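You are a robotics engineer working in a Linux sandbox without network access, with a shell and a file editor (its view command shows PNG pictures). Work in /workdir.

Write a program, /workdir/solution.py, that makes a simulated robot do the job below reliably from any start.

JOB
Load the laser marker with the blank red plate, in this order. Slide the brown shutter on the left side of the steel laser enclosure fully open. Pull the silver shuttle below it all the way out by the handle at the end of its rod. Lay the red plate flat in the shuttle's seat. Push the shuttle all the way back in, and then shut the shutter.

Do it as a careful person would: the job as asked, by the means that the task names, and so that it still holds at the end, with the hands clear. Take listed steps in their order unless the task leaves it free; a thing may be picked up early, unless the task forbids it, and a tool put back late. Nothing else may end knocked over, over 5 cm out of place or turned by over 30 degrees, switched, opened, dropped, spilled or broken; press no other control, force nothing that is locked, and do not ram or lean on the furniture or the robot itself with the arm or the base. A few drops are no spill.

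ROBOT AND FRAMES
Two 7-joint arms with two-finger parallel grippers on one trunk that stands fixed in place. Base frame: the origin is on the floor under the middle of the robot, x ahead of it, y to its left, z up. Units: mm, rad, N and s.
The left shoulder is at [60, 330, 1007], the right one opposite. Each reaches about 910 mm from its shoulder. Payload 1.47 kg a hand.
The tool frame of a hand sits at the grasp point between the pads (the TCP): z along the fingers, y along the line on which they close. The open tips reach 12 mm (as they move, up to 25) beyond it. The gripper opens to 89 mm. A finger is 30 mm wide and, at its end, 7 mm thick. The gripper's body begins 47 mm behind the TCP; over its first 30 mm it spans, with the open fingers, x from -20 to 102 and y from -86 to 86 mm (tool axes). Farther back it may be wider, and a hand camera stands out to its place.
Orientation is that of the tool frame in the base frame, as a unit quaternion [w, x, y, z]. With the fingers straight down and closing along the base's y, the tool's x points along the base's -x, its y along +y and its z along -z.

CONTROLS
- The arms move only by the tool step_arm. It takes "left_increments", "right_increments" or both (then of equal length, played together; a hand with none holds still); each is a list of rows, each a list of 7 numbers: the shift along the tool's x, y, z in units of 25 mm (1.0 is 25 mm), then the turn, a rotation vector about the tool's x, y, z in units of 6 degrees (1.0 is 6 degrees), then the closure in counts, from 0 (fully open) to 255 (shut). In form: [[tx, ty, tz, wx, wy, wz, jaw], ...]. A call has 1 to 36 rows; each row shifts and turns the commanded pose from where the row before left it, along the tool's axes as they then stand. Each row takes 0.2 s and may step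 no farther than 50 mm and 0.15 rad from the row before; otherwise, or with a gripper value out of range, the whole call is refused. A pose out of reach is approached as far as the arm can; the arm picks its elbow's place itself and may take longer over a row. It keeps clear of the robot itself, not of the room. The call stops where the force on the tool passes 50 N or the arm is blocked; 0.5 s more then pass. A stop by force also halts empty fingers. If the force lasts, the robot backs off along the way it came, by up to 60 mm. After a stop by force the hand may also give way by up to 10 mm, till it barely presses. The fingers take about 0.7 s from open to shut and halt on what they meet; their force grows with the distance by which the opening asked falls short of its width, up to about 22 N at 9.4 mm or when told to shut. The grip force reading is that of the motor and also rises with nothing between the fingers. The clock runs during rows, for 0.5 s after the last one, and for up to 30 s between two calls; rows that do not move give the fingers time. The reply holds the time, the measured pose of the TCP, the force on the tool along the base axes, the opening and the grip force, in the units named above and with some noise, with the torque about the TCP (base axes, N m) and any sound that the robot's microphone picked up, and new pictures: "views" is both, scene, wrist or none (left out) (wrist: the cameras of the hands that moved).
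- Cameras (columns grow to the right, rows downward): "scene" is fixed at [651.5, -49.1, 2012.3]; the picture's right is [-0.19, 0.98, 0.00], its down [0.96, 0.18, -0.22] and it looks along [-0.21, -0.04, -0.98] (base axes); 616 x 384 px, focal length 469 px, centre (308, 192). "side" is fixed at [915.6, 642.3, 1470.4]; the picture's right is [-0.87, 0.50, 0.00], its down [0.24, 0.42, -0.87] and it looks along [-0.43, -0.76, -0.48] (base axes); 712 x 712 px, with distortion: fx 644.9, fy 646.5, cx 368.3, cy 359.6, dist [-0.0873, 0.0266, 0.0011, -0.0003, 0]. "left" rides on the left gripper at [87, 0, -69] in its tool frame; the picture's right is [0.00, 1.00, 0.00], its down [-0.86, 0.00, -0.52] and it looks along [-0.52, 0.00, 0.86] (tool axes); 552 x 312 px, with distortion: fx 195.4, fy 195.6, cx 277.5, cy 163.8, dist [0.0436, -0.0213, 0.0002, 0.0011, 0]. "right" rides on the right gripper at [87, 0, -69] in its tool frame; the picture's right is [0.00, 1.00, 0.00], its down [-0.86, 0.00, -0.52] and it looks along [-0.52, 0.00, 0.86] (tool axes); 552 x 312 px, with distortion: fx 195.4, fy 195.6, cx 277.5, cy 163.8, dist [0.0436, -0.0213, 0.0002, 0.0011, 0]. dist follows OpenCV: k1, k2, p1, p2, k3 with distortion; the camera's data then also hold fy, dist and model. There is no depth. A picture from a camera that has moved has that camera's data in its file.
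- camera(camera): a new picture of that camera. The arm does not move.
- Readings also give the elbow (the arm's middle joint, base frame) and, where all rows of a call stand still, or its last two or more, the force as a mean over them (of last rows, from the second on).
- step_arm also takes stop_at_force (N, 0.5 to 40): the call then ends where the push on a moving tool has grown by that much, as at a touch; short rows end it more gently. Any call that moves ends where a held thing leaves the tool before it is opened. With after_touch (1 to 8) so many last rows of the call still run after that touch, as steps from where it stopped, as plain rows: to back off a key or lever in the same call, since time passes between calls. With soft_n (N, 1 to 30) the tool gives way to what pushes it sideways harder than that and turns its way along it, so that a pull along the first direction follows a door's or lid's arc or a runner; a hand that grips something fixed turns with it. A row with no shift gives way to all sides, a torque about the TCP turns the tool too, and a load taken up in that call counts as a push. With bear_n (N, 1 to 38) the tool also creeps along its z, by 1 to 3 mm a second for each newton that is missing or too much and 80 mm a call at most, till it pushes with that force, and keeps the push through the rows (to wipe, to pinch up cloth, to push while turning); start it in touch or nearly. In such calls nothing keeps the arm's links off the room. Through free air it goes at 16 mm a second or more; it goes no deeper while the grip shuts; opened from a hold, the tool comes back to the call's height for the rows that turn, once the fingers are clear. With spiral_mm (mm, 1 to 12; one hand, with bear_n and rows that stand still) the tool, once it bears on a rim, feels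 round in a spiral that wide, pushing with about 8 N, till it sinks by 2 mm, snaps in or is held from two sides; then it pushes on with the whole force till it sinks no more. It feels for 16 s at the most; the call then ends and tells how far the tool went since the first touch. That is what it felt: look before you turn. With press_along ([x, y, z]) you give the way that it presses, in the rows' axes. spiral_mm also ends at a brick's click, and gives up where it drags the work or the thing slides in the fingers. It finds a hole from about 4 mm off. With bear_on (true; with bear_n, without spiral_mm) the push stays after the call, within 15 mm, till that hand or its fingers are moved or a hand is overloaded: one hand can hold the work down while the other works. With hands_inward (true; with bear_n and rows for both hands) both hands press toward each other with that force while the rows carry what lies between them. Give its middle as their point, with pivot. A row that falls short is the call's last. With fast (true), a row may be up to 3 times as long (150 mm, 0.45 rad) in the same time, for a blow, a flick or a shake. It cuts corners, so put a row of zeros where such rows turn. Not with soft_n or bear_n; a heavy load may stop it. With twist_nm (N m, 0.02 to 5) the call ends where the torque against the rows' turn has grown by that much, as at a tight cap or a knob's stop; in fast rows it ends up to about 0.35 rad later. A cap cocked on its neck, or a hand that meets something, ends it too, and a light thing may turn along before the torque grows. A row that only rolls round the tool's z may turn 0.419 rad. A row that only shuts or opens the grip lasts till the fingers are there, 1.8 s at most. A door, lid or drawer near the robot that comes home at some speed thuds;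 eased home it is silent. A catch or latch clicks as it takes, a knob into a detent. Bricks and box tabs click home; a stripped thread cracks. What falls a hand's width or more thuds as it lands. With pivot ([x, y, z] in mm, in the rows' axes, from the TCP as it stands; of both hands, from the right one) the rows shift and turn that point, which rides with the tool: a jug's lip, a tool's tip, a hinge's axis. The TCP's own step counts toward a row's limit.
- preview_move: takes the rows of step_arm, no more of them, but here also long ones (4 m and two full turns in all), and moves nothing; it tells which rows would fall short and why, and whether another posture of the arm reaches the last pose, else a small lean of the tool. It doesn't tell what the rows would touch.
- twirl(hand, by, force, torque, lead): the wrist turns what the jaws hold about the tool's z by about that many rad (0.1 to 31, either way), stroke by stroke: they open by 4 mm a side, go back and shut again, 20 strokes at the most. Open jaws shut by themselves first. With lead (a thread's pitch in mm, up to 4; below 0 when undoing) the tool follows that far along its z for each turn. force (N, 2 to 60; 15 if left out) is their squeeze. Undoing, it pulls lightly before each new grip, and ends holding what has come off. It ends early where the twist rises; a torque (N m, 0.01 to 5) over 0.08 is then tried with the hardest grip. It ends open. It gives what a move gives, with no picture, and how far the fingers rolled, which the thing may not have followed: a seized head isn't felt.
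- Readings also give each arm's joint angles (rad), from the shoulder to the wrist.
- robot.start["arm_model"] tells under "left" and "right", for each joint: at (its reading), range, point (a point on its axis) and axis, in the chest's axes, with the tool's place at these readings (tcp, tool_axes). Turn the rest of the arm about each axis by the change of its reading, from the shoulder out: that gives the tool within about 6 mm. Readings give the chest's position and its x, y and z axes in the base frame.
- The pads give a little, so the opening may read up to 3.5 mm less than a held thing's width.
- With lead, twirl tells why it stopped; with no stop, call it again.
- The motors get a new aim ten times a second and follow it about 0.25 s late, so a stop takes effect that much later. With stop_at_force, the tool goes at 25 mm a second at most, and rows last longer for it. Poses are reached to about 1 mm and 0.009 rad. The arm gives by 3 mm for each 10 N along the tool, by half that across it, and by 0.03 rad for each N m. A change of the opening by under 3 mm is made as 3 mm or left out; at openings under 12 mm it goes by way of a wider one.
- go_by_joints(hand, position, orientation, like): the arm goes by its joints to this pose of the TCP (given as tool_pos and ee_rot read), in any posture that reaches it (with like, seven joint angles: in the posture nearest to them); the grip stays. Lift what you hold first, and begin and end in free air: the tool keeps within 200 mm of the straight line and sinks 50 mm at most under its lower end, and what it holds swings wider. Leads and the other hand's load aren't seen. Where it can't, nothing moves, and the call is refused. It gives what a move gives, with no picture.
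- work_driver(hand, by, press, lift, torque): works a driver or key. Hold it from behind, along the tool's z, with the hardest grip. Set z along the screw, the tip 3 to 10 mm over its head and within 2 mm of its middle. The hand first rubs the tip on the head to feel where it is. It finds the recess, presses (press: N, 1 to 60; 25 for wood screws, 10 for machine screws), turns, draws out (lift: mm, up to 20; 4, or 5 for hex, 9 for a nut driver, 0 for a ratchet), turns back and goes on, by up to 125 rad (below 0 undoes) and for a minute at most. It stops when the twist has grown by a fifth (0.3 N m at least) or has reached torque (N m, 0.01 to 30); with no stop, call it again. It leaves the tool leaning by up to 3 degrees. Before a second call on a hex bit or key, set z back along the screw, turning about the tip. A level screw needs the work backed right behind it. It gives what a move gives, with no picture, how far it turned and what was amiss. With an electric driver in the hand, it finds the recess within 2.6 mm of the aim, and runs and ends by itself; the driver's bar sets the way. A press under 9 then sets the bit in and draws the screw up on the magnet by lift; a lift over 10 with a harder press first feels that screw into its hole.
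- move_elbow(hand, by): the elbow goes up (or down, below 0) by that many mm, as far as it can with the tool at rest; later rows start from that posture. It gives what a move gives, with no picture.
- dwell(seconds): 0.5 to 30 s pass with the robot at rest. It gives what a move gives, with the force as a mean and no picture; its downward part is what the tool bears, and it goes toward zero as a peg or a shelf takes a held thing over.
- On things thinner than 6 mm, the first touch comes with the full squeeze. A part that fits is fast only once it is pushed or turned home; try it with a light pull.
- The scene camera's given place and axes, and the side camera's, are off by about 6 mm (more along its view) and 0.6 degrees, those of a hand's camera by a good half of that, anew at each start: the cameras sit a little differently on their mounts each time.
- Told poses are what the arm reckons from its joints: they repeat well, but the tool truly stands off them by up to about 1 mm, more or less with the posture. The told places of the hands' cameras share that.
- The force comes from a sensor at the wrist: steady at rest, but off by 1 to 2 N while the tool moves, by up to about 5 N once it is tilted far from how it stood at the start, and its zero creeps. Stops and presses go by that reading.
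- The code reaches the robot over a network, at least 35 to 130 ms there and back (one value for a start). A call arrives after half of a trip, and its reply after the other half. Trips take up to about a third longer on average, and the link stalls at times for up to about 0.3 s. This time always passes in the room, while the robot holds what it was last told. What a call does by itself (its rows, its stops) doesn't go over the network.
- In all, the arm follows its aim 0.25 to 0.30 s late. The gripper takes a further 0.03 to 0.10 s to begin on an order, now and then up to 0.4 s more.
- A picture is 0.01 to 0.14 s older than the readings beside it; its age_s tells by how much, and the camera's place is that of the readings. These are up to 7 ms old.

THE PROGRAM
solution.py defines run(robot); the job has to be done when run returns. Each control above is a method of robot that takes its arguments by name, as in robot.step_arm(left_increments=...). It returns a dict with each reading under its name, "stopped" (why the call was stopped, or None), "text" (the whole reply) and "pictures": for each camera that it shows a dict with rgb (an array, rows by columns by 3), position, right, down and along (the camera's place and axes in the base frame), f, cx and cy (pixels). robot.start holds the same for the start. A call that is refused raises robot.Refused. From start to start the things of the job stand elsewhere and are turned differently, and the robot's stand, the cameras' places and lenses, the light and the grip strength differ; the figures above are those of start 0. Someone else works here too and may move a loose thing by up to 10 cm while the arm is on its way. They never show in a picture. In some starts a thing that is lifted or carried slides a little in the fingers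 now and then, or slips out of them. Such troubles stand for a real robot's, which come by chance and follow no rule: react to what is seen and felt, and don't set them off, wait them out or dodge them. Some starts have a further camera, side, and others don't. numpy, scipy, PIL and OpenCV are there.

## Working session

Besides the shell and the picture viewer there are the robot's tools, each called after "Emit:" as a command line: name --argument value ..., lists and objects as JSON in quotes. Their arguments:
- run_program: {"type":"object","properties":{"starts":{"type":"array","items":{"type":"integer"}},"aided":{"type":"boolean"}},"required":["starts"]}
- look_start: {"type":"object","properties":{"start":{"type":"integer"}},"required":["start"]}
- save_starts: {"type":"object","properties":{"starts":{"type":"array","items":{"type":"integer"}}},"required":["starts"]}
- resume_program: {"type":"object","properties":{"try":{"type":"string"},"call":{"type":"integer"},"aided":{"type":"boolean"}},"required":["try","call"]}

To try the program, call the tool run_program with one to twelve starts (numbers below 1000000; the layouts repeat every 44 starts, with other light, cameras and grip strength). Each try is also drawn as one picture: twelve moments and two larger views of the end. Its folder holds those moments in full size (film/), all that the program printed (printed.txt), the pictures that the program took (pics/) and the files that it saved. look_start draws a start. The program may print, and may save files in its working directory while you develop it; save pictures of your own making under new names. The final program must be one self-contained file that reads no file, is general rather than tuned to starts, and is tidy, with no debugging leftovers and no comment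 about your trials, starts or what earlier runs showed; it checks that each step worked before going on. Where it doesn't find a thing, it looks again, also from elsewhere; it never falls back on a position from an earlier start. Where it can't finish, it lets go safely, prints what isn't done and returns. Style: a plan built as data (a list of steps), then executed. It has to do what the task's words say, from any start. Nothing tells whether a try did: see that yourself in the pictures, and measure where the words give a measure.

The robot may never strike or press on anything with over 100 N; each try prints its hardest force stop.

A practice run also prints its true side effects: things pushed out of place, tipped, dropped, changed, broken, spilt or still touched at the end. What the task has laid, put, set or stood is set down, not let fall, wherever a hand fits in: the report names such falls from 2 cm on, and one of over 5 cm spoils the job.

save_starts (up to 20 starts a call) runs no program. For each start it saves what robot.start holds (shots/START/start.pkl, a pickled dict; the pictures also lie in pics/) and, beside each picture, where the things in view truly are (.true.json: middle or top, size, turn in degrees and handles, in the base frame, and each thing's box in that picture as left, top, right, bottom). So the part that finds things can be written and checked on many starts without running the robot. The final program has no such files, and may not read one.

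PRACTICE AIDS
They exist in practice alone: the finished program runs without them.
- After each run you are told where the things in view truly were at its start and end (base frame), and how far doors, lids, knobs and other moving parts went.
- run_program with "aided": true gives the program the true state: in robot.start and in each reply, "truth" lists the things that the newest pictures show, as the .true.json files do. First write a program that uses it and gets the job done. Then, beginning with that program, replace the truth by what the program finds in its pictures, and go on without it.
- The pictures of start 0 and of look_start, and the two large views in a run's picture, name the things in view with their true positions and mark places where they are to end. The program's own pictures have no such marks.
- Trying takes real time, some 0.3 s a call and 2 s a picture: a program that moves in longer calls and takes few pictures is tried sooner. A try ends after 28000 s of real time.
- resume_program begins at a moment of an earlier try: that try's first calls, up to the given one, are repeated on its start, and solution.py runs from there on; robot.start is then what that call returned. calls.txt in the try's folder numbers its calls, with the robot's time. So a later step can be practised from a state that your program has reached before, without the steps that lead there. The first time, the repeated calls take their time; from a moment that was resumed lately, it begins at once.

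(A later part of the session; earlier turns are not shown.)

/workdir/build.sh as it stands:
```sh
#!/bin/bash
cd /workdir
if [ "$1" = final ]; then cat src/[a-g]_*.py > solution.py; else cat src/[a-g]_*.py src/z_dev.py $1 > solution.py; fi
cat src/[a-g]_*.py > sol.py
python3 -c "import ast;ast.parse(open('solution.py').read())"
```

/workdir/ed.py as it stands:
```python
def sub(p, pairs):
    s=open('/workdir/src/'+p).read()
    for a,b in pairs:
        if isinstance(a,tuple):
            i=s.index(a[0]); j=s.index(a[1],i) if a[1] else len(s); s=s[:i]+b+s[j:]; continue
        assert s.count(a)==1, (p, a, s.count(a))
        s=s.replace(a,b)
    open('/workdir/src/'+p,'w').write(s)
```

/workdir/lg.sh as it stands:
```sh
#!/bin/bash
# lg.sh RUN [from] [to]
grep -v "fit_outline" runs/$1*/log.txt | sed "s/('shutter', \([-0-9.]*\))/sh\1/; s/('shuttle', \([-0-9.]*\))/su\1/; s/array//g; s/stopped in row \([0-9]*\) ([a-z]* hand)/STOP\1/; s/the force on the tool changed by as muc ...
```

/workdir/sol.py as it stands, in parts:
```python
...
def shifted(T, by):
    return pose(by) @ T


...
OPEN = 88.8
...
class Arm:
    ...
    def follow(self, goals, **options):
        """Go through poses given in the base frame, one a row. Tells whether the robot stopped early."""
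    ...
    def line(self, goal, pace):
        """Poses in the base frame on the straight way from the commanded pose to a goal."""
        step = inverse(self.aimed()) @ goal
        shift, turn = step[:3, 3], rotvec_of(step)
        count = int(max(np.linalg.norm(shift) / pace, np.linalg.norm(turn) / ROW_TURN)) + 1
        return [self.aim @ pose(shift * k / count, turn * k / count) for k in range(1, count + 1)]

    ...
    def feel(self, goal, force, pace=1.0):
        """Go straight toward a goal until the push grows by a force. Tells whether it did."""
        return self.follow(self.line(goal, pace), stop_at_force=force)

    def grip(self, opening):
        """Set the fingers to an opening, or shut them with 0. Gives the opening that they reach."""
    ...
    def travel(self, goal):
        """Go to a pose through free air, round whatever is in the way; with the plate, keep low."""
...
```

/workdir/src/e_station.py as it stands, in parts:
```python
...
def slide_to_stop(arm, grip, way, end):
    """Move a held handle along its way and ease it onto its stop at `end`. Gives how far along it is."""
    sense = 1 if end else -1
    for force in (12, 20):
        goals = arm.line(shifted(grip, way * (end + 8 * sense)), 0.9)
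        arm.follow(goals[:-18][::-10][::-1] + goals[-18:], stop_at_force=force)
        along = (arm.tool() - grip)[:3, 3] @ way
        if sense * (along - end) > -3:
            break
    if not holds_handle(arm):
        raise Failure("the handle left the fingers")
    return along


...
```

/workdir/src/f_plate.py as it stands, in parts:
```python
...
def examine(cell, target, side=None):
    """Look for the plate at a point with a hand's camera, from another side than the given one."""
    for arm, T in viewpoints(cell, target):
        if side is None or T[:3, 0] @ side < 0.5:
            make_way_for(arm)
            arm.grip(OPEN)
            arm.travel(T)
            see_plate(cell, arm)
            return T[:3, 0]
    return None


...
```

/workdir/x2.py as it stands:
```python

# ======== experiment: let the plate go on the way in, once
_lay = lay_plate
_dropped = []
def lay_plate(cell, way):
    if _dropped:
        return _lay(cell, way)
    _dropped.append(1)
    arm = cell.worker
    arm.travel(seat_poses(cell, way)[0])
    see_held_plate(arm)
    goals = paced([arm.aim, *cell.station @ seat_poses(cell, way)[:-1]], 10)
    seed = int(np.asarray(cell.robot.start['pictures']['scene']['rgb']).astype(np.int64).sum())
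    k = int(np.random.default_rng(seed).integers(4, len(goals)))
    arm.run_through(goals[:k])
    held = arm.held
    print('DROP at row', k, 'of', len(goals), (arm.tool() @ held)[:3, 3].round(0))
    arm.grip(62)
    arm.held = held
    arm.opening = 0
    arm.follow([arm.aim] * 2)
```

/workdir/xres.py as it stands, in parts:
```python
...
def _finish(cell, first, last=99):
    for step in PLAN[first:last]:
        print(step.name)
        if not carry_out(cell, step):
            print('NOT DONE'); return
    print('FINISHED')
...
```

```bash
cd /workdir && python3 - <<'EOF'
from ed import sub
sub('e_station.py', [("""        goals = arm.line(shifted(grip, way * (end + 8 * sense)), 0.9)
        arm.follow(goals[:-18][::-10][::-1] + goals[-18:], stop_at_force=force)
""","""        if not arm.feel(shifted(grip, way * (end - 6 * sense)), force, pace=9):
            arm.feel(shifted(grip, way * (end + 8 * sense)), force, pace=0.9)
""")])
EOF
cat > b2.py <<'EOF'
def experiment(cell):
    _finish(cell, 4)
EOF
sed -n 55,64p runs/015_start20/calls.txt; python3 mkres.py 015_start20 60 b2.py && ./build.sh xres.py
```

```text
55 114.6 s camera
56 120.3 s step_arm
57 121.6 s step_arm
58 123.0 s step_arm
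59 124.3 s step_arm
60 126.5 s step_arm
61 128.3 s step_arm
62 130.9 s step_arm
63 133.6 s step_arm
64 135.1 s go_by_joints
```

Emit:
resume_program --try "015_start20" --call 60 --aided true

```text
start 20: the program ran to its end; ended at 239 s after 54 calls; force stops 0; side effects: none; picture: runs/022_start20/film.png
truly, at the start (base frame, mm): laser shutter middle [664.0, -381.0, 999.0], slid to -0.0 (shut 0.0, open 100.0); marking shuttle middle [661.0, -434.0, 948.0], slid to 0.0 (shut 0.0, open 150.0); blank plate middle [578.0, 29.0, 901.0], turned 12.0 degrees
truly, at the end (base frame, mm): laser shutter middle [664.0, -381.0, 999.0], slid to -0.0 (shut 0.0, open 100.0); marking shuttle middle [661.0, -434.0, 948.0], slid to -0.0 (shut 0.0, open 150.0); blank plate middle [662.0, -469.0, 955.0], turned 91.0 degrees; shuttle seat top [661.0, -470.0, 954.0], turned -90.0 degrees
truly, parts that move: laser shutter slides from 0 (shut) to 100 (open) mm: -0 at the start, -0 to 99.4 on the way, -0 at the end; marking shuttle slides from 0 (shut) to 150 (open) mm: 0 at the start, 0 to 150 on the way, -0 at the end
lay the red plate flat in the seat
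push the shuttle all the way in
shut the shutter
take the hands clear
FINISHED
```

```bash
cd /workdir && ./lg.sh 022 | sed 's/q \[[^]]*\]//' | head -90
```

```text
## lay the red plate flat in the seat
 pic 0 scene find_plate<bring_plate_near<load_plate [sh99.4, su150.0, ([0.9, -11.5, 957.0], 90.0, 2)]
128.5 r grip<examine<find_plate 2 [ -0.1 11.5 1029.9]  F [0.4 0.4 0.2] w 88.7 room 16/66 
130.9 r traverse<travel<examine 9 [ -60.6 240.3 1030.7]  F [0.5 0.4 0.3] w 88.7 room 69/175 
 pic 1 right see_plate<examine<find_plate [sh99.4, su150.0, ([0.9, -11.5, 957.0], 90.0, 2), ([-1.5, 536.5, 901.0], -90.0, 0)]
 poses_from_corners [(([ 89.4, -410.6, -155.2]), ([ -3.7, -2.8, -10.7])), (([ 10.9, -18.7, 30.2]), ([-19.4, 3.8, -83.7]))] 
 fit_plate None 
 fit_plate None 
 fit_plate None 
 fit_plate None 
 fit_plate None 
 fit_plate None 
136.5 r traverse<travel<park 22 [-427.5 -249.1 1293.8]  F [0.6 0.6 0.3] w 88.7 room 145/220 
138.4 r untwist 0 [-427.7 -249.1 1293.9]  
139.5 l grip<examine<find_plate 2 [-429.6 825.9 1296.8]  F [-0.1 0.1 0.3] w 88.7 room 199/199 
143.8 l traverse<travel<examine 18 [-226.6 372.8 1156.5]  F [0.3 0.2 0.1] w 88.7 room 188/221 
145.3 l untwist 0 [-226.1 373. 1156. ]  
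148.8 l traverse<travel<examine 14 [ -69.5 17.5 1046.7]  F [ 0.4 -0.1 0.1] w 88.7 room 50/134 
150.1 l untwist 0 [ -69.7 17.7 1047.6]  
 pic 2 left see_plate<examine<find_plate [sh99.4, su150.0, ([0.9, -11.5, 957.0], 90.0, 2)]
 poses_from_corners [(([ 0.6, -5.7, 52.7]), ([ 0.9, -8.9, -89.4])), (([-1.6, -4.7, 52.5]), ([ 4.8, 36.1, -90.3]))] 
 fit_plate None 
 fit_plate (([ -0.8, -5.4, 962.1]), ([ -0.3, -0.7, -89.9])) 
152.0 r grip<slide_plate<nudge_plate 2 [-427.7 -249. 1293.9]  F [ 0.7 0.3 -0.1] w 0.0 room 145/218 
155.1 l traverse<travel<park 11 [-184.5 274.8 1125.3]  F [ 0.4 -0.2 0.3] w 88.7 room 152/223 
156.4 l untwist 0 [-184.4 274.7 1125.4]  
160.9 l traverse<travel<park 19 [-404. 764.2 1276.5]  F [-0.2 -0.3 0.4] w 88.7 room 228/228 
162.7 l untwist 0 [-403.7 764.1 1276.1]  
164.1 l traverse<travel<park 4 [-429.9 826. 1297.3]  F [0.2 0.2 0.3] w 88.7 room 194/194 
167.5 r traverse<travel<come_down_on 13 [-178.3 -13.9 1164.3]  F [0.1 1. 0.6] w 0.0 room 66/66 
168.9 r untwist 0 [-177.9 -14. 1164.3]  
171.5 r traverse<travel<come_down_on 9 [ -1.1 25.1 1004.7]  F [0.6 1. 0.6] w 0.0 room 22/55 
 pic 3 right see_plate<come_down_on<slide_plate [sh99.4, su150.0, ([0.9, -11.5, 957.0], 90.0, 2)]
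 poses_from_corners [(([-10. , -3.1, 33.7]), ([ 42.3, -36.6, 45. ]))] 
 fit_plate None 
 fit_plate None 
 fit_plate (([ 0.9, -12.6, 959.6]), ([ 0.6, -1.8, -90.4])) 
173.3 r move<come_down_on<slide_plate 2 [ 0.4 8.5 992.6]  F [0.1 0.5 0.6] w 0.0 room 9/36 
 pic 4 right see_plate<come_down_on<slide_plate [sh99.4, su150.0, ([0.9, -11.5, 957.0], 90.0, 2)]
 poses_from_corners [(([ 1.1, -6.3, 47.4]), ([-17.3, -1.2, -90.6]))] 
 fit_plate None 
 fit_plate None 
 fit_plate (([ 1.5, -12.1, 958.2]), ([ -1.2, -1.4, -89.9])) 
174.5 r move<come_down_on<slide_plate 1 [ 1.2 8.8 991.9]  F [0.3 0.5 0.3] w 0.0 room 10/37 
177.6 r feel<slide_plate<nudge_plate 17 [ 1. 9.7 983.4]  F [0.4 0.6 0.6] w 0.0 room 0/29 STOP12: 
180.0 r slide_plate<nudge_plate<load_plate 9 [ 2.1 -9.2 980.9]  F [0.1 1.4 2.5] w 0.0 room -2/19 
181.3 r move<slide_plate<nudge_plate 3 [ 2. -7.7 996.3]  F [ 0.5 0.4 -0.1] w 0.0 room 3/34 
182.2 r move<slide_plate<nudge_plate 1 [ 2.4 -1.2 996.6]  F [ 0.3 0.8 -0.1] w 0.0 room 8/36 
183.8 r grip<view_seat<load_plate 2 [ 2.4 -1.2 996.5]  F [0.3 0.8 0.1] w 66.1 room 8/36 
185.0 r move<view_seat<load_plate 2 [ 0.1 11.9 999.2]  F [0.5 0.6 0.2] w 66.1 room 19/45 
 pic 5 right view_seat<load_plate<_finish [sh99.4, su149.8, ([2.0, -28.5, 955.0], 91.0, 0)]
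 fit_plate (([ 2.7, -30.3, 956.9]), ([ 0.8, -0.2, 90.6])) 
## push the shuttle all the way in
186.7 r grip<take_handle<slide_shuttle 2 [ -0.1 12.4 998.7]  F [0.6 0.7 0.4] w 46.1 room 17/43 
188.1 r traverse<travel<take_handle 4 [ -0.4 107. 1009.6]  F [0.3 1.1 0.4] w 46.1 room 19/131 
190.8 r move<take_handle<slide_shuttle 5 [ 0. 152.3 984.3]  F [0.1 0.8 0.1] w 46.1 room 8/139 
192.4 r grip<take_handle<slide_shuttle 2 [ 0.1 152. 984.5]  F [0.6 0.9 0.1] w 21.5 room -5/140 
198.9 r feel<slide_to_stop<slide_shuttle 17 [ 0.9 7.8 984.4]  F [ 3.09 1.91 -0.1 ] w 21.5 room 0/49 
202.7 r feel<slide_to_stop<slide_shuttle 16 [ 0.7 2. 984.6]  F [ 3.07 10.31 0.2 ] w 21.5 room -0/45 ['heard: click']
204.8 r grip<slide_shuttle<_finish 2 [ 0.7 2. 984.6]  F [0.7 0.7 0. ] w 46.1 room 7/44 
206.6 r move<slide_shuttle<_finish 5 [ -0. 46.5 1010.1]  F [ 0.3 0.8 -0.4] w 46.1 room 21/92 
 pic 6 right shuttle_is_in<_finish<experiment [sh99.4, su-0.0, ([2.4, -178.5, 955.0], 91.0, 0)]
## shut the shutter
207.8 r grip<take_handle<slide_shutter 2 [ 0.3 46.3 1010.8]  F [ 0.3 1. -0.2] w 46.1 room 21/92 
209.7 r traverse<travel<take_handle 6 [ -21.9 21.8 1085.3]  F [ 0.2 0.8 -0.3] w 46.1 room 63/171 
213.8 r traverse<travel<take_handle 16 [ -51.5 -30.6 1136.3]  F [0.3 1. 0.1] w 46.1 room 14/144 
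216.4 r move<take_handle<slide_shutter 5 [ -13.7 -60.5 1125.3]  F [0.4 0.9 0.1] w 46.1 room -3/104 
217.9 r grip<take_handle<slide_shutter 2 [ -13.9 -60.4 1125.8]  F [-0. 0.7 1.6] w 22.0 room -3/105 
222.3 r feel<slide_to_stop<slide_shutter 11 [ -14. -60.4 1030.8]  F [-2.4 0.19 0. ] w 22.0 room 9/83 
225.9 r feel<slide_to_stop<slide_shutter 16 [ -14. -60.3 1026.8]  F [-2.6 -0.61 1.1 ] w 22.0 room 10/81 STOP15: 
227.8 r grip<slide_shutter<_finish 2 [ -14.1 -60.3 1026.7]  F [0.5 0.8 0.2] w 46.7 room 9/81 
229.4 r move<slide_shutter<_finish 5 [ -51.8 -27.9 1035.9]  F [0.1 0.7 0.1] w 46.7 room 15/93 
 pic 7 right shutter_is_at<_finish<experiment [sh-0.0, su-0.0, ([2.4, -178.5, 955.0], 91.0, 0)]
## take the hands clear
232.3 r traverse<travel<park 10 [-266.4 -63.9 1192.5]  F [0.5 0.8 0. ] w 46.7 room 47/230 
237.0 r traverse<travel<park 20 [-423.3 -249.4 1297.1]  F [0.9 0.8 0.1] w 46.7 room 141/218 
239.3 r untwist 0 [-423.3 -249.4 1296.3]  
## FINISHED
```

```bash
cd /workdir && python3 mkres.py 015_start21 73 b2.py && ./build.sh xres.py; W=200 ./lg.sh 015_start13 | sed 's/q \[[^]]*\]//' | grep -n -A45 DROP | cut -c1-200
```

```text
65:## DROP at row 12 of 26 [-41. 73. 972.]
66-106.2 r grip<lay_plate<load_plate 2 [-42.8 95.5 992.7]  F [-0.2 -0.2 0.1] w 62.0 room 20/91 
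67-107.7 r lay_plate<load_plate 2 [-42.9 95.5 992.7]  F [-0.2 -0.2 0.1] w 0.0 room 6/91 
68-## the plate left the fingers
69-109.3 r grip<examine<find_plate 2 [-42.9 95.5 992.6]  F [-0.3 -0.2 0.1] w 88.9 room 27/91 
70-110.5 r traverse<travel<examine 3 [ -41.5 59.5 1020.5]  F [-0.3 -0.1 -0.1] w 88.9 room 48/83 
71- pic 11 right see_plate<examine<find_plate [sh99.5, su149.8, ([-48.7, 76.1, 924.0], 73.0, 24), ([-70.1, 431.0, 901.0], -90.0, 0)]
72- poses_from_corners [(([-50. , 72.6, 14.2]), ([ 26.8, 20.4, -105.4])), (([-48.6, 69.9, 15. ]), ([ 17.7, -17.3, -105. ]))] 
73- fit_plate None 
74- fit_plate (([-48.7, 75.5, 925.5]), ([ 22.1, 9.9, -106.9])) 
75- handover_spot (([-100., 170., 903.]), ([ 0., 0., 30.])) cpu 0.3
76- pick right (-1, 40, -18) (([-48.7, 75.5, 925.5]), ([ 22.1, 9.9, -106.9])) blue (([-69., 422., 903.]), ([ 0., 0., 90.]))
77-112.3 r grip<pick_plate<pick_plate 2 [ -41.6 59.5 1020.5]  F [-0.4 -0.2 0.1] w 66.0 room 39/84 
78-113.9 r traverse<travel<come_down_on 5 [-71.3 61.5 993.5]  F [-0.3 -0.1 -0.1] w 66.0 room 17/17 
79- pic 12 right see_plate<come_down_on<pick_plate [sh99.5, su149.8, ([-48.7, 76.1, 924.0], 73.0, 24), ([-70.1, 431.0, 901.0], -90.0, 0)]
80- poses_from_corners [(([-46.2, 71.2, 13.5]), ([ 18.3, -10.5, -103.8])), (([-49.4, 69.2, 15.7]), ([ 7.5, 32.6, -101.6]))] 
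81- fit_plate None 
82- fit_plate (([-47.9, 75.1, 924.1]), ([ 23.6, -1. , -106.7])) 
83-## the plate lies 6 mm from where it was expected
84-116.1 r grip<take_handle<slide_shuttle 2 [-71.3 61.2 993.1]  F [-0.2 -0.1 0. ] w 46.0 room 15/17 
85-117.9 r traverse<travel<take_handle 6 [ 0.2 106.9 1011.2]  F [-0.4 -0. 0.3] w 46.0 room 24/123 
86-120.6 r move<take_handle<slide_shuttle 5 [ 0. 152.8 984.5]  F [-0.3 -0. 0. ] w 46.0 room 9/137 
87-121.8 r grip<take_handle<slide_shuttle 2 [ -0.1 152.9 984.4]  F [1.2 0.9 0. ] w 21.6 room -3/137 
88-132.1 r slide_to_stop<slide_shuttle<bring_plate_near 34 [ 0.7 3. 984.3]  F [-0.2 0.7 0. ] w 21.6 room 1/43 STOP34: ['heard: click']
89-133.7 r grip<slide_shuttle<bring_plate_near 2 [ 0.7 3. 984.3]  F [-0.2 -0. -0.1] w 46.0 room 8/43 
90-135.4 r move<slide_shuttle<bring_plate_near 5 [ -0.5 47.2 1011.5]  F [-0.2 -0.1 -0.1] w 46.0 room 23/91 
91- handover_spot (([-100., 210., 903.]), ([ 0., 0., -90.])) cpu 0.4
92- pick right (1, 10, 32) (([-47.9, 75.1, 924.1]), ([ 23.6, -1. , -106.7])) blue (([-69., 422., 903.]), ([ 0., 0., 90.]))
93-137.0 r grip<pick_plate<pick_plate 2 [ -0.5 47. 1011.3]  F [-0.2 -0.3 -0.1] w 66.0 room 30/91 
94-138.3 r traverse<travel<come_down_on 3 [ -37.1 65.2 1034.9]  F [-0.3 -0.1 -0.3] w 66.0 room 45/115 
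95-144.7 r traverse<travel<come_down_on 29 [ -67.3 44.5 1005.1]  F [ 0. -0.2 -0.2] w 66.0 room 19/162 
96-146.0 r untwist 0 [ -67.5 44.6 1005.1]  
97-147.9 r traverse<travel<come_down_on 6 [ -70.9 41.6 1000. ]  F [-0.2 -0.5 0.5] w 66.0 room 21/145 
98- pic 13 right see_plate<come_down_on<pick_plate [sh99.5, su-0.0, ([-48.7, 76.1, 924.0], 73.0, 24), ([-70.1, 431.0, 901.0], -90.0, 0)]
99- poses_from_corners [(([-46.3, 82.6, 1.2]), ([ 22.8, 3.4, -105.4]))] 
100- fit_plate None 
101- fit_plate None 
102- fit_plate (([-48.4, 78. , 921. ]), ([ 24.9, 0.2, -107.1])) 
103-150.3 r move<come_down_on<pick_plate 4 [-57.5 49.9 966.8]  F [0.2 0.1 0. ] w 66.0 room 7/143 
104- pic 14 right see_plate<come_down_on<pick_plate [sh99.5, su-0.0, ([-48.7, 76.1, 924.0], 73.0, 24), ([-70.1, 431.0, 901.0], -90.0, 0)]
105- poses_from_corners [(([-48.5, 78.8, 10.1]), ([ 26.9, 1.2, -106.8]))] 
106- fit_plate None 
107- fit_plate None 
108- fit_plate (([-48.8, 76.6, 922.7]), ([ 27.9, -0.5, -106.4])) 
109-151.4 r move<come_down_on<pick_plate 1 [-57.2 50.1 970.3]  F [ 0.5 -0.9 0.4] w 66.0 room 10/140 
110-155.2 r feel<pick_plate<pick_plate 16 [-57.3 50.1 953.6]  F [-0. 0.1 0. ] w 66.0 room -0/136 
```

Emit:
resume_program --try "015_start21" --call 73 --aided true

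```text
start 21: the program ran to its end; ended at 428 s after 186 calls; force stops 0; side effects: none; picture: runs/023_start21/film.png
truly, at the start (base frame, mm): laser shutter middle [714.0, -381.0, 999.0], slid to -0.0 (shut 0.0, open 100.0); marking shuttle middle [711.0, -434.0, 948.0], slid to 0.0 (shut 0.0, open 150.0); blank plate middle [619.0, -46.0, 901.0], turned -113.0 degrees; blank plate middle [639.0, 140.0, 901.0], turned -90.0 degrees
truly, at the end (base frame, mm): laser shutter middle [714.0, -381.0, 1098.0], slid to 99.4 (shut 0.0, open 100.0); marking shuttle middle [711.0, -284.0, 948.0], slid to 150.0 (shut 0.0, open 150.0); blank plate middle [672.0, -224.0, 908.0], turned -90.0 degrees; shuttle seat top [711.0, -320.0, 954.0], turned -90.0 degrees; blank plate middle [639.0, 140.0, 901.0], turned -90.0 degrees; electric screwdriver middle [975.0, -69.0, 1102.0], turned -90.0 degrees
truly, parts that move: laser shutter slides from 0 (shut) to 100 (open) mm: -0 at the start, -0 to 99.4 on the way, 99.4 at the end; marking shuttle slides from 0 (shut) to 150 (open) mm: 0 at the start, 0 to 150 on the way, 150 at the end
lay the red plate flat in the seat
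  the plate is not where it was
  the plate is not where it was
  the plate is not where it was
  the plate is not where it was
  the plate is not where it was
  the plate is not where it was
  the plate is not where it was
  the plate is not where it was
  the plate is not where it was
  the plate is not where it was
  the plate is not where it was
  the plate is not where it was
  the plate is not where it was
  the plate is not where it was
  the plate is not where it was
  the plate is not where it was
  the plate is not where it was
NOT DONE
```

```bash
cd /workdir && ./lg.sh 023 | sed 's/q \[[^]]*\]//' | grep -v "fit_plate None\|poses_from\|untwist\|park" | head -90
```

```text
## lay the red plate flat in the seat
 pic 0 scene find_plate<bring_plate_near<load_plate [sh99.4, su150.0, ([-40.0, 42.0, 907.0], -89.0, 16), ([-72.8, 431.0, 901.0], -90.0, 0)]
141.6 r grip<examine<find_plate 2 [-36.6 87.1 996.6]  F [-0.1 -0.1 -0.1] w 88.8 room 30/95 
143.1 r traverse<travel<examine 4 [ -53.8 115.6 1055.8]  F [ 0. -0.1 -0.3] w 88.8 room 48/149 
144.7 r traverse<travel<examine 5 [ -60.4 240.2 1030.3]  F [ 0.4 -0.5 -0.1] w 88.8 room 68/170 
 pic 1 right see_plate<examine<find_plate [sh99.4, su150.0, ([-40.0, 42.0, 907.0], -89.0, 16), ([-72.8, 431.0, 901.0], -90.0, 0)]
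 fit_plate (([-39.7, 35.4, 904.4]), ([ 1.5, -15.1, 90.5])) 
 rake right (1, -42) [ 0. 7.04 57.3 ] [-30. -0.02 0. ] (([-39.7, 35.4, 904.4]), ([ 1.5, -15.1, 90.5]))
147.3 r grip<slide_plate<rake_plate 2 [ -60.6 240.2 1029.6]  F [ 0. -0.5 0. ] w 0.0 room 78/171 
150.9 r traverse<travel<come_down_on 15 [-56.2 74.2 968. ]  F [-0.1 0.1 0.1] w 0.0 room 25/81 
 pic 2 right see_plate<come_down_on<slide_plate [sh99.4, su150.0, ([-40.0, 42.0, 907.0], -89.0, 16), ([-72.8, 431.0, 901.0], -90.0, 0)]
 fit_plate (([-65.8, 43.4, 870.3]), ([ -0.4, 14.7, -89.8])) 
## the plate is not where it was
154.1 r grip<examine<find_plate 2 [-56.3 74.2 967.9]  F [-0.2 -0.2 0. ] w 88.8 room -1/77 
155.7 r traverse<travel<examine 5 [ -50.2 43.8 1035.5]  F [ 0.1 -0.3 -0.4] w 88.8 room 35/74 
 pic 3 right see_plate<examine<find_plate [sh99.4, su150.0, ([-40.0, 42.0, 907.0], -89.0, 16), ([-72.8, 431.0, 901.0], -90.0, 0)]
156.9 r grip<examine<find_plate 2 [ -50. 44. 1035.5]  F [ 0.1 -0.4 -0.1] w 88.8 room 35/74 
160.8 r traverse<travel<examine 16 [ -42.3 95.1 1029.6]  F [ 0.1 -0.3 -0.2] w 88.8 room 33/117 
 pic 4 right see_plate<examine<find_plate [sh99.4, su150.0, ([-40.0, 42.0, 907.0], -89.0, 16), ([-72.8, 431.0, 901.0], -90.0, 0)]
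 fit_plate (([-38.2, 37. , 900.3]), ([ 0. , -0. , 90.3])) 
 rake right (0, 15) [ 0. 7.32 57.3 ] [-0.16 30. 0. ] (([-38.2, 38.6, 903. ]), ([ 0. , 0. , 90.3]))
162.9 r grip<slide_plate<rake_plate 2 [ -42.4 95.1 1029.8]  F [-0.1 -0. -0.3] w 0.0 room 36/117 
166.5 r traverse<travel<come_down_on 15 [-69.2 66.7 966.9]  F [ 0. -0.4 -0.1] w 0.0 room 24/74 
 pic 5 right see_plate<come_down_on<slide_plate [sh99.4, su150.0, ([-40.0, 42.0, 907.0], -89.0, 16), ([-72.8, 431.0, 901.0], -90.0, 0)]
 fit_plate (([-57.7, 45.6, 867.7]), ([ -3.5, -6.5, -91. ])) 
## the plate is not where it was
168.6 r grip<examine<find_plate 2 [-69.1 66.6 966.7]  F [ 0. -0.4 -0.2] w 88.8 room 2/74 
170.3 r traverse<travel<examine 5 [ -46.8 45.2 1036.3]  F [ 0.1 -0.5 -0.2] w 88.8 room 36/76 
 pic 6 right see_plate<examine<find_plate [sh99.4, su150.0, ([-40.0, 42.0, 907.0], -89.0, 16), ([-72.8, 431.0, 901.0], -90.0, 0)]
171.5 r grip<examine<find_plate 2 [ -46.7 45.3 1036.1]  F [-0.2 -0.3 -0.3] w 88.8 room 36/76 
175.6 r traverse<travel<examine 16 [ -42.7 95. 1029.5]  F [-0.3 -0.3 -0.2] w 88.8 room 33/116 
 pic 7 right see_plate<examine<find_plate [sh99.4, su150.0, ([-40.0, 42.0, 907.0], -89.0, 16), ([-72.8, 431.0, 901.0], -90.0, 0)]
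 fit_plate (([-38. , 37.4, 900.3]), ([ 0. , -0. , 90.3])) 
 rake right (0, 15) [ 0. 7.35 57.3 ] [-0.15 30. 0. ] (([-38., 39., 903.]), ([ 0. , 0. , 90.3]))
177.7 r grip<slide_plate<rake_plate 2 [ -42.3 95.2 1029.1]  F [-0.1 -0. -0.1] w 0.0 room 36/116 
181.4 r traverse<travel<come_down_on 15 [-68.2 67.4 966.3]  F [-0.1 -0.1 -0.1] w 0.0 room 24/76 
 pic 8 right see_plate<come_down_on<slide_plate [sh99.4, su150.0, ([-40.0, 42.0, 907.0], -89.0, 16), ([-72.8, 431.0, 901.0], -90.0, 0)]
 fit_plate (([-58.4, 45.6, 867.9]), ([ -3.1, -4.8, -90.8])) 
 fit_plate (([-56.4, 45.5, 865.9]), ([ -1.4, -42.5, -90. ])) 
## the plate is not where it was
183.5 r grip<examine<find_plate 2 [-68.2 67.4 966. ]  F [-0.1 -0. -0.1] w 88.8 room 1/76 
185.2 r traverse<travel<examine 5 [ -47. 45.8 1035.6]  F [-0.2 -0.5 -0.4] w 88.8 room 38/77 
 pic 9 right see_plate<examine<find_plate [sh99.4, su150.0, ([-40.0, 42.0, 907.0], -89.0, 16), ([-72.8, 431.0, 901.0], -90.0, 0)]
186.4 r grip<examine<find_plate 2 [ -47. 45.8 1035.3]  F [-0.2 -0.5 -0.3] w 88.8 room 37/76 
190.3 r traverse<travel<examine 16 [ -41.7 94.9 1029.9]  F [-0.4 -0.2 -0.1] w 88.8 room 34/119 
 pic 10 right see_plate<examine<find_plate [sh99.4, su150.0, ([-40.0, 42.0, 907.0], -89.0, 16), ([-72.8, 431.0, 901.0], -90.0, 0)]
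 fit_plate (([-38.3, 36.9, 901.2]), ([-0. , -0. , 90.2])) 
 rake right (0, 15) [ 0. 7.26 57.3 ] [-0.09 30. 0. ] (([-38.2, 38. , 903. ]), ([ 0. , 0. , 90.2]))
192.3 r grip<slide_plate<rake_plate 2 [ -41.7 94.9 1029.9]  F [-0.2 -0.3 -0.1] w 0.0 room 36/119 
196.0 r traverse<travel<come_down_on 15 [-69.5 66. 966.2]  F [-0.1 -0.5 -0.2] w 0.0 room 23/76 
 pic 11 right see_plate<come_down_on<slide_plate [sh99.4, su150.0, ([-40.0, 42.0, 907.0], -89.0, 16), ([-72.8, 431.0, 901.0], -90.0, 0)]
 fit_plate (([-53.9, 45.6, 877.1]), ([ 0. , -0.1, 90.1])) 
 fit_plate (([-57.7, 46.4, 865.9]), ([ -3.3, -10.8, -90.9])) 
 fit_plate (([-46.1, 41.8, 897. ]), ([ 2.2, -15.3, 89.5])) 
## the plate is not where it was
198.1 r grip<examine<find_plate 2 [-69.4 66.1 966.3]  F [-0.2 -0.3 -0.1] w 88.8 room 2/75 
199.8 r traverse<travel<examine 5 [ -94.4 47.8 1008. ]  F [-0.1 -0.3 0. ] w 88.8 room 32/60 
 pic 12 right see_plate<examine<find_plate [sh99.4, su150.0, ([-40.0, 42.0, 907.0], -89.0, 16), ([-72.8, 431.0, 901.0], -90.0, 0)]
 fit_plate (([-39.1, 43.2, 900. ]), ([ 0. , -0. , 91.2])) 
 rake right (0, 15) [ 0. 7.73 57.3 ] [-1.23 59.99 0. ] (([-38.4, 43. , 903. ]), ([ 0. , 0. , 91.2]))
201.9 r grip<slide_plate<rake_plate 2 [ -94.3 47.9 1008.3]  F [ 0.1 -0.2 0.1] w 0.0 room 39/60 
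203.5 r traverse<travel<come_down_on 5 [-69.8 70.7 966.5]  F [-0.4 -0.3 0.4] w 0.0 room 27/81 
 pic 13 right see_plate<come_down_on<slide_plate [sh99.4, su150.0, ([-40.0, 42.0, 907.0], -89.0, 16), ([-72.8, 431.0, 901.0], -90.0, 0)]
 fit_plate (([-51.4, 43.6, 882.9]), ([-0. , -0.1, 89.9])) 
 fit_plate (([-52.1, 50.4, 880.5]), ([ 0. , -0.1, 90. ])) 
 fit_plate (([-54.4, 44.3, 873.6]), ([ -4.1, -4.1, -91.2])) 
 fit_plate (([-46.2, 41.9, 896.1]), ([ 2.7, -13.6, 89.4])) 
## the plate is not where it was
205.6 r grip<examine<find_plate 2 [-70.2 70.9 966. ]  F [-0.3 -0.2 -0.2] w 88.8 room 2/81 
207.2 r traverse<travel<examine 5 [ -46.4 44.9 1035. ]  F [-0.2 -0.5 0.1] w 88.8 room 36/76 
 pic 14 right see_plate<examine<find_plate [sh99.4, su150.0, ([-40.0, 42.0, 907.0], -89.0, 16), ([-72.8, 431.0, 901.0], -90.0, 0)]
209.6 r grip<examine<find_plate 2 [ -46.4 44.7 1034.7]  F [-0.2 -0.5 0. ] w 88.8 room 36/74 
213.4 r traverse<travel<examine 16 [ -42. 96.5 1029.5]  F [-0.2 -0.3 0.3] w 88.8 room 32/117 
 pic 15 right see_plate<examine<find_plate [sh99.4, su150.0, ([-40.0, 42.0, 907.0], -89.0, 16), ([-72.8, 431.0, 901.0], -90.0, 0)]
 fit_plate (([-38.5, 37. , 900.5]), ([ 0. , -0. , 90.3])) 
 rake right (0, 15) [ 0. 7.31 57.3 ] [-0.16 30. 0. ] (([-38.5, 38.5, 903. ]), ([ 0. , 0. , 90.3]))
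216.7 r grip<slide_plate<rake_plate 2 [ -42. 96.9 1029.6]  F [-0.4 -0.3 -0.2] w 0.0 room 35/121 
220.3 r traverse<travel<come_down_on 15 [-69.7 65.5 964.8]  F [-0.2 -0.4 -0.2] w 0.0 room 23/76 
 pic 16 right see_plate<come_down_on<slide_plate [sh99.4, su150.0, ([-40.0, 42.0, 907.0], -89.0, 16), ([-72.8, 431.0, 901.0], -90.0, 0)]
 fit_plate (([-53.5, 45.1, 878.2]), ([ 0. , -0.1, 90.2])) 
 fit_plate (([-56.6, 46.2, 868.9]), ([ -3.5, -7.5, -90.9])) 
 fit_plate (([-54.3, 45.5, 868.3]), ([ -2.2, -40.3, -90.3])) 
 fit_plate (([-46. , 41.7, 897.2]), ([ 1.5, -15. , 89.9])) 
## the plate is not where it was
223.4 r grip<examine<find_plate 2 [-69.7 65.4 964.9]  F [ 0. -0.2 0.1] w 88.5 room 0/73 
225.1 r traverse<travel<examine 5 [ -46. 45.3 1034.9]  F [-0.1 -0.6 -0.5] w 88.5 room 36/74 
 pic 17 right see_plate<examine<find_plate [sh99.4, su150.0, ([-40.0, 42.0, 907.0], -89.0, 16), ([-72.8, 431.0, 901.0], -90.0, 0)]
226.3 r grip<examine<find_plate 2 [ -46. 45.3 1035.4]  F [-0.3 -0.4 -0.4] w 88.5 room 36/74 
230.2 r traverse<travel<examine 16 [ -42.3 96.3 1030. ]  F [-0.3 -0.4 0. ] w 88.5 room 33/119 
 pic 18 right see_plate<examine<find_plate [sh99.4, su150.0, ([-40.0, 42.0, 907.0], -89.0, 16), ([-72.8, 431.0, 901.0], -90.0, 0)]
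```

```bash
cd /workdir && python3 - <<'EOF'
from ed import sub
sub('f_plate.py', [("""            arm.grip(OPEN)
            arm.travel(T)
""","""            arm.travel(T)
            arm.grip(OPEN)
""")])
EOF
./build.sh x2.py
```

```text
(no output)
```

Emit:
run_program --starts '[1,2,7,10,12,13,15,19,20,21,28,29]' --aided true

```text
start 1: the program ran to its end; ended at 209 s after 103 calls; force stops 0; side effects: none; picture: runs/024_start1/film.png
truly, at the start (base frame, mm): laser shutter middle [614.0, -431.0, 999.0], slid to -0.0 (shut 0.0, open 100.0); marking shuttle middle [611.0, -484.0, 948.0], slid to 0.0 (shut 0.0, open 150.0); blank plate middle [524.0, 12.0, 901.0], turned 15.0 degrees; blank plate middle [610.0, 23.0, 901.0], turned -90.0 degrees; electric screwdriver middle [875.0, -119.0, 1102.0], turned -90.0 degrees
truly, at the end (base frame, mm): laser shutter middle [614.0, -431.0, 999.0], slid to -0.0 (shut 0.0, open 100.0); marking shuttle middle [611.0, -484.0, 948.0], slid to -0.0 (shut 0.0, open 150.0); blank plate middle [611.0, -519.0, 955.0], turned 90.0 degrees
truly, parts that move: laser shutter slides from 0 (shut) to 100 (open) mm: -0 at the start, -0 to 100 on the way, -0 at the end; marking shuttle slides from 0 (shut) to 150 (open) mm: 0 at the start, 0 to 150 on the way, -0 at the end
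find the laser marker
have the red plate within reach
slide the shutter fully open
pull the shuttle all the way out
lay the red plate flat in the seat
DROP at row 6 of 26 [-90. 128. 970.]
  the plate left the fingers
push the shuttle all the way in
shut the shutter
take the hands clear
The laser marker is loaded.

start 2: the program ran to its end; ended at 242 s after 139 calls; force stops 0; side effects: none; picture: runs/024_start2/film.png
truly, at the start (base frame, mm): laser shutter middle [614.0, -331.0, 999.0], slid to -0.0 (shut 0.0, open 100.0); marking shuttle middle [611.0, -384.0, 948.0], slid to 0.0 (shut 0.0, open 150.0); blank plate middle [520.0, -105.0, 901.0], turned 173.0 degrees; blank plate middle [610.0, 159.0, 901.0], turned -90.0 degrees; electric screwdriver middle [875.0, -19.0, 1102.0], turned -90.0 degrees
truly, at the end (base frame, mm): laser shutter middle [614.0, -331.0, 999.0], slid to -0.0 (shut 0.0, open 100.0); marking shuttle middle [611.0, -384.0, 948.0], slid to -0.0 (shut 0.0, open 150.0); blank plate middle [611.0, -419.0, 955.0], turned 90.0 degrees
truly, parts that move: laser shutter slides from 0 (shut) to 100 (open) mm: -0 at the start, -0 to 100 on the way, -0 at the end; marking shuttle slides from 0 (shut) to 150 (open) mm: 0 at the start, 0 to 150 on the way, -0 at the end
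find the laser marker
have the red plate within reach
slide the shutter fully open
pull the shuttle all the way out
lay the red plate flat in the seat
DROP at row 10 of 26 [-66.  97. 971.]
  the plate left the fingers
  the right arm's elbow or wrist would touch the station
push the shuttle all the way in
shut the shutter
take the hands clear
The laser marker is loaded.

start 7: the program ran to its end; ended at 433 s after 265 calls; force stops 0; side effects: none; picture: runs/024_start7/film.png
truly, at the start (base frame, mm): laser shutter middle [614.0, -431.0, 999.0], slid to -0.0 (shut 0.0, open 100.0); marking shuttle middle [611.0, -484.0, 948.0], slid to 0.0 (shut 0.0, open 150.0); blank plate middle [662.0, -39.0, 901.0], turned 14.0 degrees; blank plate middle [563.0, 90.0, 901.0], turned -90.0 degrees
truly, at the end (base frame, mm): laser shutter middle [614.0, -431.0, 1098.0], slid to 99.4 (shut 0.0, open 100.0); marking shuttle middle [611.0, -344.0, 948.0], slid to 139.5 (shut 0.0, open 150.0); blank plate middle [611.0, -370.0, 957.0], turned 90.0 degrees; shuttle seat top [611.0, -381.0, 954.0], turned -90.0 degrees
truly, parts that move: laser shutter slides from 0 (shut) to 100 (open) mm: -0 at the start, -0 to 100 on the way, 99.4 at the end; marking shuttle slides from 0 (shut) to 150 (open) mm: 0 at the start, 0 to 150 on the way, 139.5 at the end
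find the laser marker
have the red plate within reach
slide the shutter fully open
pull the shuttle all the way out
lay the red plate flat in the seat
  the plate left the fingers
DROP at row 17 of 26 [-22.  46. 973.]
  the plate left the fingers
  the fingers missed the plate
  the fingers missed the plate
  the fingers missed the plate
  the plate lies 4 mm from where it was expected
  the plate is not where it was
  the plate lies 4 mm from where it was expected
  the plate left the fingers
  the plate lies 0 mm from where it was expected
  the plate lies 0 mm from where it was expected
  the plate lies 0 mm from where it was expected
  the plate lies 0 mm from where it was expected
  the plate lies 0 mm from where it was expected
  the plate lies 0 mm from where it was expected
  the plate lies 0 mm from where it was expected
  the plate lies 0 mm from where it was expected
Not done: lay the red plate flat in the seat; push the shuttle all the way in; shut the shutter; take the hands clear

start 10: the program ran to its end; ended at 281 s after 159 calls; force stops 0; side effects: none; picture: runs/024_start10/film.png
truly, at the start (base frame, mm): laser shutter middle [564.0, -381.0, 999.0], slid to -0.0 (shut 0.0, open 100.0); marking shuttle middle [561.0, -434.0, 948.0], slid to 0.0 (shut 0.0, open 150.0); blank plate middle [509.0, -130.0, 901.0], turned 8.0 degrees
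truly, at the end (base frame, mm): laser shutter middle [564.0, -381.0, 999.0], slid to -0.0 (shut 0.0, open 100.0); marking shuttle middle [561.0, -434.0, 948.0], slid to -0.0 (shut 0.0, open 150.0); blank plate middle [561.0, -469.0, 955.0], turned -90.0 degrees
truly, parts that move: laser shutter slides from 0 (shut) to 100 (open) mm: -0 at the start, -0 to 100 on the way, -0 at the end; marking shuttle slides from 0 (shut) to 150 (open) mm: 0 at the start, 0 to 150 on the way, -0 at the end
find the laser marker
have the red plate within reach
slide the shutter fully open
pull the shuttle all the way out
lay the red plate flat in the seat
DROP at row 14 of 25 [-37.  63. 970.]
  the plate left the fingers
  the plate lies 5 mm from where it was expected
  the plate left the fingers
  the plate left the fingers
push the shuttle all the way in
shut the shutter
take the hands clear
The laser marker is loaded.

start 12: the program ran to its end; ended at 219 s after 110 calls; force stops 0; side effects: none; picture: runs/024_start12/film.png
truly, at the start (base frame, mm): laser shutter middle [664.0, -381.0, 999.0], slid to -0.0 (shut 0.0, open 100.0); marking shuttle middle [661.0, -434.0, 948.0], slid to 0.0 (shut 0.0, open 150.0); blank plate middle [583.0, 65.0, 901.0], turned -112.0 degrees; blank plate middle [660.0, 216.0, 901.0], turned -90.0 degrees
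truly, at the end (base frame, mm): laser shutter middle [664.0, -381.0, 999.0], slid to -0.0 (shut 0.0, open 100.0); marking shuttle middle [661.0, -434.0, 948.0], slid to -0.0 (shut 0.0, open 150.0); blank plate middle [661.0, -470.0, 955.0], turned -90.0 degrees
truly, parts that move: laser shutter slides from 0 (shut) to 100 (open) mm: -0 at the start, -0 to 100 on the way, -0 at the end; marking shuttle slides from 0 (shut) to 150 (open) mm: 0 at the start, 0 to 150 on the way, -0 at the end
find the laser marker
have the red plate within reach
slide the shutter fully open
pull the shuttle all the way out
lay the red plate flat in the seat
  the plate lies 15 mm from where it was expected
DROP at row 8 of 26 [-78. 113. 972.]
  the plate left the fingers
push the shuttle all the way in
shut the shutter
take the hands clear
The laser marker is loaded.

start 13: the program ran to its end; ended at 241 s after 184 calls; force stops 0; side effects: none; picture: runs/024_start13/film.png
truly, at the start (base frame, mm): laser shutter middle [614.0, -331.0, 999.0], slid to -0.0 (shut 0.0, open 100.0); marking shuttle middle [611.0, -384.0, 948.0], slid to 0.0 (shut 0.0, open 150.0); blank plate middle [553.0, -15.0, 901.0], turned 147.0 degrees; blank plate middle [542.0, 190.0, 901.0], turned -90.0 degrees; electric screwdriver middle [875.0, -19.0, 1102.0], turned -90.0 degrees
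truly, at the end (base frame, mm): laser shutter middle [614.0, -331.0, 1098.0], slid to 99.4 (shut 0.0, open 100.0); marking shuttle middle [611.0, -234.0, 948.0], slid to 149.8 (shut 0.0, open 150.0); blank plate middle [550.0, -169.0, 906.0], turned 121.0 degrees; shuttle seat top [611.0, -270.0, 954.0], turned -90.0 degrees
truly, parts that move: laser shutter slides from 0 (shut) to 100 (open) mm: -0 at the start, -0 to 100 on the way, 99.4 at the end; marking shuttle slides from 0 (shut) to 150 (open) mm: 0 at the start, 0 to 150 on the way, 149.8 at the end
find the laser marker
have the red plate within reach
slide the shutter fully open
pull the shuttle all the way out
lay the red plate flat in the seat
DROP at row 12 of 26 [-53.  83. 972.]
  the plate left the fingers
  the plate lies 8 mm from where it was expected
  the plate lies 7 mm from where it was expected
  the plate lies 8 mm from where it was expected
  the plate lies 7 mm from where it was expected
  the plate lies 8 mm from where it was expected
  the plate lies 7 mm from where it was expected
  the plate lies 7 mm from where it was expected
  the plate lies 7 mm from where it was expected
  the plate lies 7 mm from where it was expected
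  the plate lies 7 mm from where it was expected
  the plate lies 8 mm from where it was expected
  the plate lies 7 mm from where it was expected
  the plate lies 7 mm from where it was expected
  the plate lies 7 mm from where it was expected
  the plate lies 8 mm from where it was expected
  the plate lies 7 mm from where it was expected
  the plate lies 7 mm from where it was expected
Not done: lay the red plate flat in the seat; push the shuttle all the way in; shut the shutter; take the hands clear

start 15: the program ran to its end; ended at 389 s after 215 calls; force stops 0; side effects: none; picture: runs/024_start15/film.png
truly, at the start (base frame, mm): laser shutter middle [664.0, -431.0, 999.0], slid to -0.0 (shut 0.0, open 100.0); marking shuttle middle [661.0, -484.0, 948.0], slid to 0.0 (shut 0.0, open 150.0); blank plate middle [659.0, -17.0, 901.0], turned -39.0 degrees
truly, at the end (base frame, mm): laser shutter middle [664.0, -431.0, 999.0], slid to -0.0 (shut 0.0, open 100.0); marking shuttle middle [661.0, -484.0, 948.0], slid to -0.0 (shut 0.0, open 150.0); blank plate middle [662.0, -519.0, 955.0], turned -90.0 degrees
truly, parts that move: laser shutter slides from 0 (shut) to 100 (open) mm: -0 at the start, -0 to 100 on the way, -0 at the end; marking shuttle slides from 0 (shut) to 150 (open) mm: 0 at the start, 0 to 150 on the way, -0 at the end
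find the laser marker
have the red plate within reach
slide the shutter fully open
pull the shuttle all the way out
lay the red plate flat in the seat
DROP at row 11 of 25 [-57.  87. 972.]
  the plate left the fingers
push the shuttle all the way in
shut the shutter
take the hands clear
The laser marker is loaded.

start 19: the program ran to its end; ended at 216 s after 114 calls; force stops 0; side effects: none; picture: runs/024_start19/film.png
truly, at the start (base frame, mm): laser shutter middle [664.0, -381.0, 999.0], slid to -0.0 (shut 0.0, open 100.0); marking shuttle middle [661.0, -434.0, 948.0], slid to 0.0 (shut 0.0, open 150.0); blank plate middle [592.0, -3.0, 901.0], turned -58.0 degrees
truly, at the end (base frame, mm): laser shutter middle [664.0, -381.0, 999.0], slid to -0.0 (shut 0.0, open 100.0); marking shuttle middle [661.0, -434.0, 948.0], slid to -0.0 (shut 0.0, open 150.0); blank plate middle [661.0, -470.0, 955.0], turned -89.0 degrees
truly, parts that move: laser shutter slides from 0 (shut) to 100 (open) mm: -0 at the start, -0 to 100 on the way, -0 at the end; marking shuttle slides from 0 (shut) to 150 (open) mm: 0 at the start, 0 to 150 on the way, -0 at the end
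find the laser marker
have the red plate within reach
slide the shutter fully open
pull the shuttle all the way out
lay the red plate flat in the seat
DROP at row 18 of 26 [-14.  39. 972.]
  the plate left the fingers
push the shuttle all the way in
shut the shutter
take the hands clear
The laser marker is loaded.

start 20: the program ran to its end; ended at 195 s after 94 calls; force stops 0; side effects: none; picture: runs/024_start20/film.png
truly, at the start (base frame, mm): laser shutter middle [664.0, -381.0, 999.0], slid to -0.0 (shut 0.0, open 100.0); marking shuttle middle [661.0, -434.0, 948.0], slid to 0.0 (shut 0.0, open 150.0); blank plate middle [578.0, 29.0, 901.0], turned 12.0 degrees
truly, at the end (base frame, mm): laser shutter middle [664.0, -381.0, 999.0], slid to -0.0 (shut 0.0, open 100.0); marking shuttle middle [661.0, -434.0, 948.0], slid to -0.0 (shut 0.0, open 150.0); blank plate middle [662.0, -469.0, 955.0], turned 91.0 degrees
truly, parts that move: laser shutter slides from 0 (shut) to 100 (open) mm: -0 at the start, -0 to 100 on the way, -0 at the end; marking shuttle slides from 0 (shut) to 150 (open) mm: 0 at the start, 0 to 150 on the way, -0 at the end
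find the laser marker
have the red plate within reach
slide the shutter fully open
pull the shuttle all the way out
lay the red plate flat in the seat
DROP at row 24 of 25 [  0. -15. 968.]
  the plate left the fingers
push the shuttle all the way in
shut the shutter
take the hands clear
The laser marker is loaded.

start 21: the program ran to its end; ended at 211 s after 111 calls; force stops 0; side effects: none; picture: runs/024_start21/film.png
truly, at the start (base frame, mm): laser shutter middle [714.0, -381.0, 999.0], slid to -0.0 (shut 0.0, open 100.0); marking shuttle middle [711.0, -434.0, 948.0], slid to 0.0 (shut 0.0, open 150.0); blank plate middle [619.0, -46.0, 901.0], turned -113.0 degrees; blank plate middle [639.0, 140.0, 901.0], turned -90.0 degrees
truly, at the end (base frame, mm): laser shutter middle [714.0, -381.0, 999.0], slid to -0.0 (shut 0.0, open 100.0); marking shuttle middle [711.0, -434.0, 948.0], slid to 0.0 (shut 0.0, open 150.0); blank plate middle [712.0, -470.0, 957.0], turned -87.0 degrees
truly, parts that move: laser shutter slides from 0 (shut) to 100 (open) mm: -0 at the start, -0 to 100 on the way, -0 at the end; marking shuttle slides from 0 (shut) to 150 (open) mm: 0 at the start, 0 to 150 on the way, 0 at the end
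find the laser marker
have the red plate within reach
slide the shutter fully open
pull the shuttle all the way out
lay the red plate flat in the seat
DROP at row 21 of 26 [ -3.  15. 973.]
  the plate left the fingers
push the shuttle all the way in
shut the shutter
take the hands clear
The laser marker is loaded.

start 28: the program ran to its end; ended at 230 s after 129 calls; force stops 0; side effects: none; picture: runs/024_start28/film.png
truly, at the start (base frame, mm): laser shutter middle [764.0, -381.0, 999.0], slid to -0.0 (shut 0.0, open 100.0); marking shuttle middle [761.0, -434.0, 948.0], slid to 0.0 (shut 0.0, open 150.0); blank plate middle [838.0, -43.0, 901.0], turned 166.0 degrees; blank plate middle [760.0, 61.0, 901.0], turned -90.0 degrees
truly, at the end (base frame, mm): laser shutter middle [764.0, -381.0, 999.0], slid to -0.0 (shut 0.0, open 100.0); marking shuttle middle [761.0, -434.0, 948.0], slid to -0.0 (shut 0.0, open 150.0); blank plate middle [761.0, -469.0, 955.0], turned 91.0 degrees
truly, parts that move: laser shutter slides from 0 (shut) to 100 (open) mm: -0 at the start, -0 to 100 on the way, -0 at the end; marking shuttle slides from 0 (shut) to 150 (open) mm: 0 at the start, 0 to 150 on the way, -0 at the end
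find the laser marker
have the red plate within reach
slide the shutter fully open
pull the shuttle all the way out
lay the red plate flat in the seat
  the plate left the fingers
push the shuttle all the way in
shut the shutter
take the hands clear
The laser marker is loaded.

start 29: the program ran to its end; ended at 238 s after 126 calls; force stops 0; side effects: none; picture: runs/024_start29/film.png
truly, at the start (base frame, mm): laser shutter middle [614.0, -331.0, 999.0], slid to -0.0 (shut 0.0, open 100.0); marking shuttle middle [611.0, -384.0, 948.0], slid to 0.0 (shut 0.0, open 150.0); blank plate middle [563.0, -65.0, 901.0], turned 85.0 degrees; electric screwdriver middle [875.0, -19.0, 1102.0], turned -90.0 degrees
truly, at the end (base frame, mm): laser shutter middle [614.0, -331.0, 999.0], slid to -0.0 (shut 0.0, open 100.0); marking shuttle middle [611.0, -384.0, 948.0], slid to -0.0 (shut 0.0, open 150.0); blank plate middle [611.0, -420.0, 955.0], turned 90.0 degrees
truly, parts that move: laser shutter slides from 0 (shut) to 100 (open) mm: -0 at the start, -0 to 100 on the way, -0 at the end; marking shuttle slides from 0 (shut) to 150 (open) mm: 0 at the start, 0 to 150 on the way, -0 at the end
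find the laser marker
have the red plate within reach
slide the shutter fully open
pull the shuttle all the way out
lay the red plate flat in the seat
DROP at row 12 of 26 [-53.  83. 972.]
  the plate left the fingers
push the shuttle all the way in
shut the shutter
take the hands clear
The laser marker is loaded.
```

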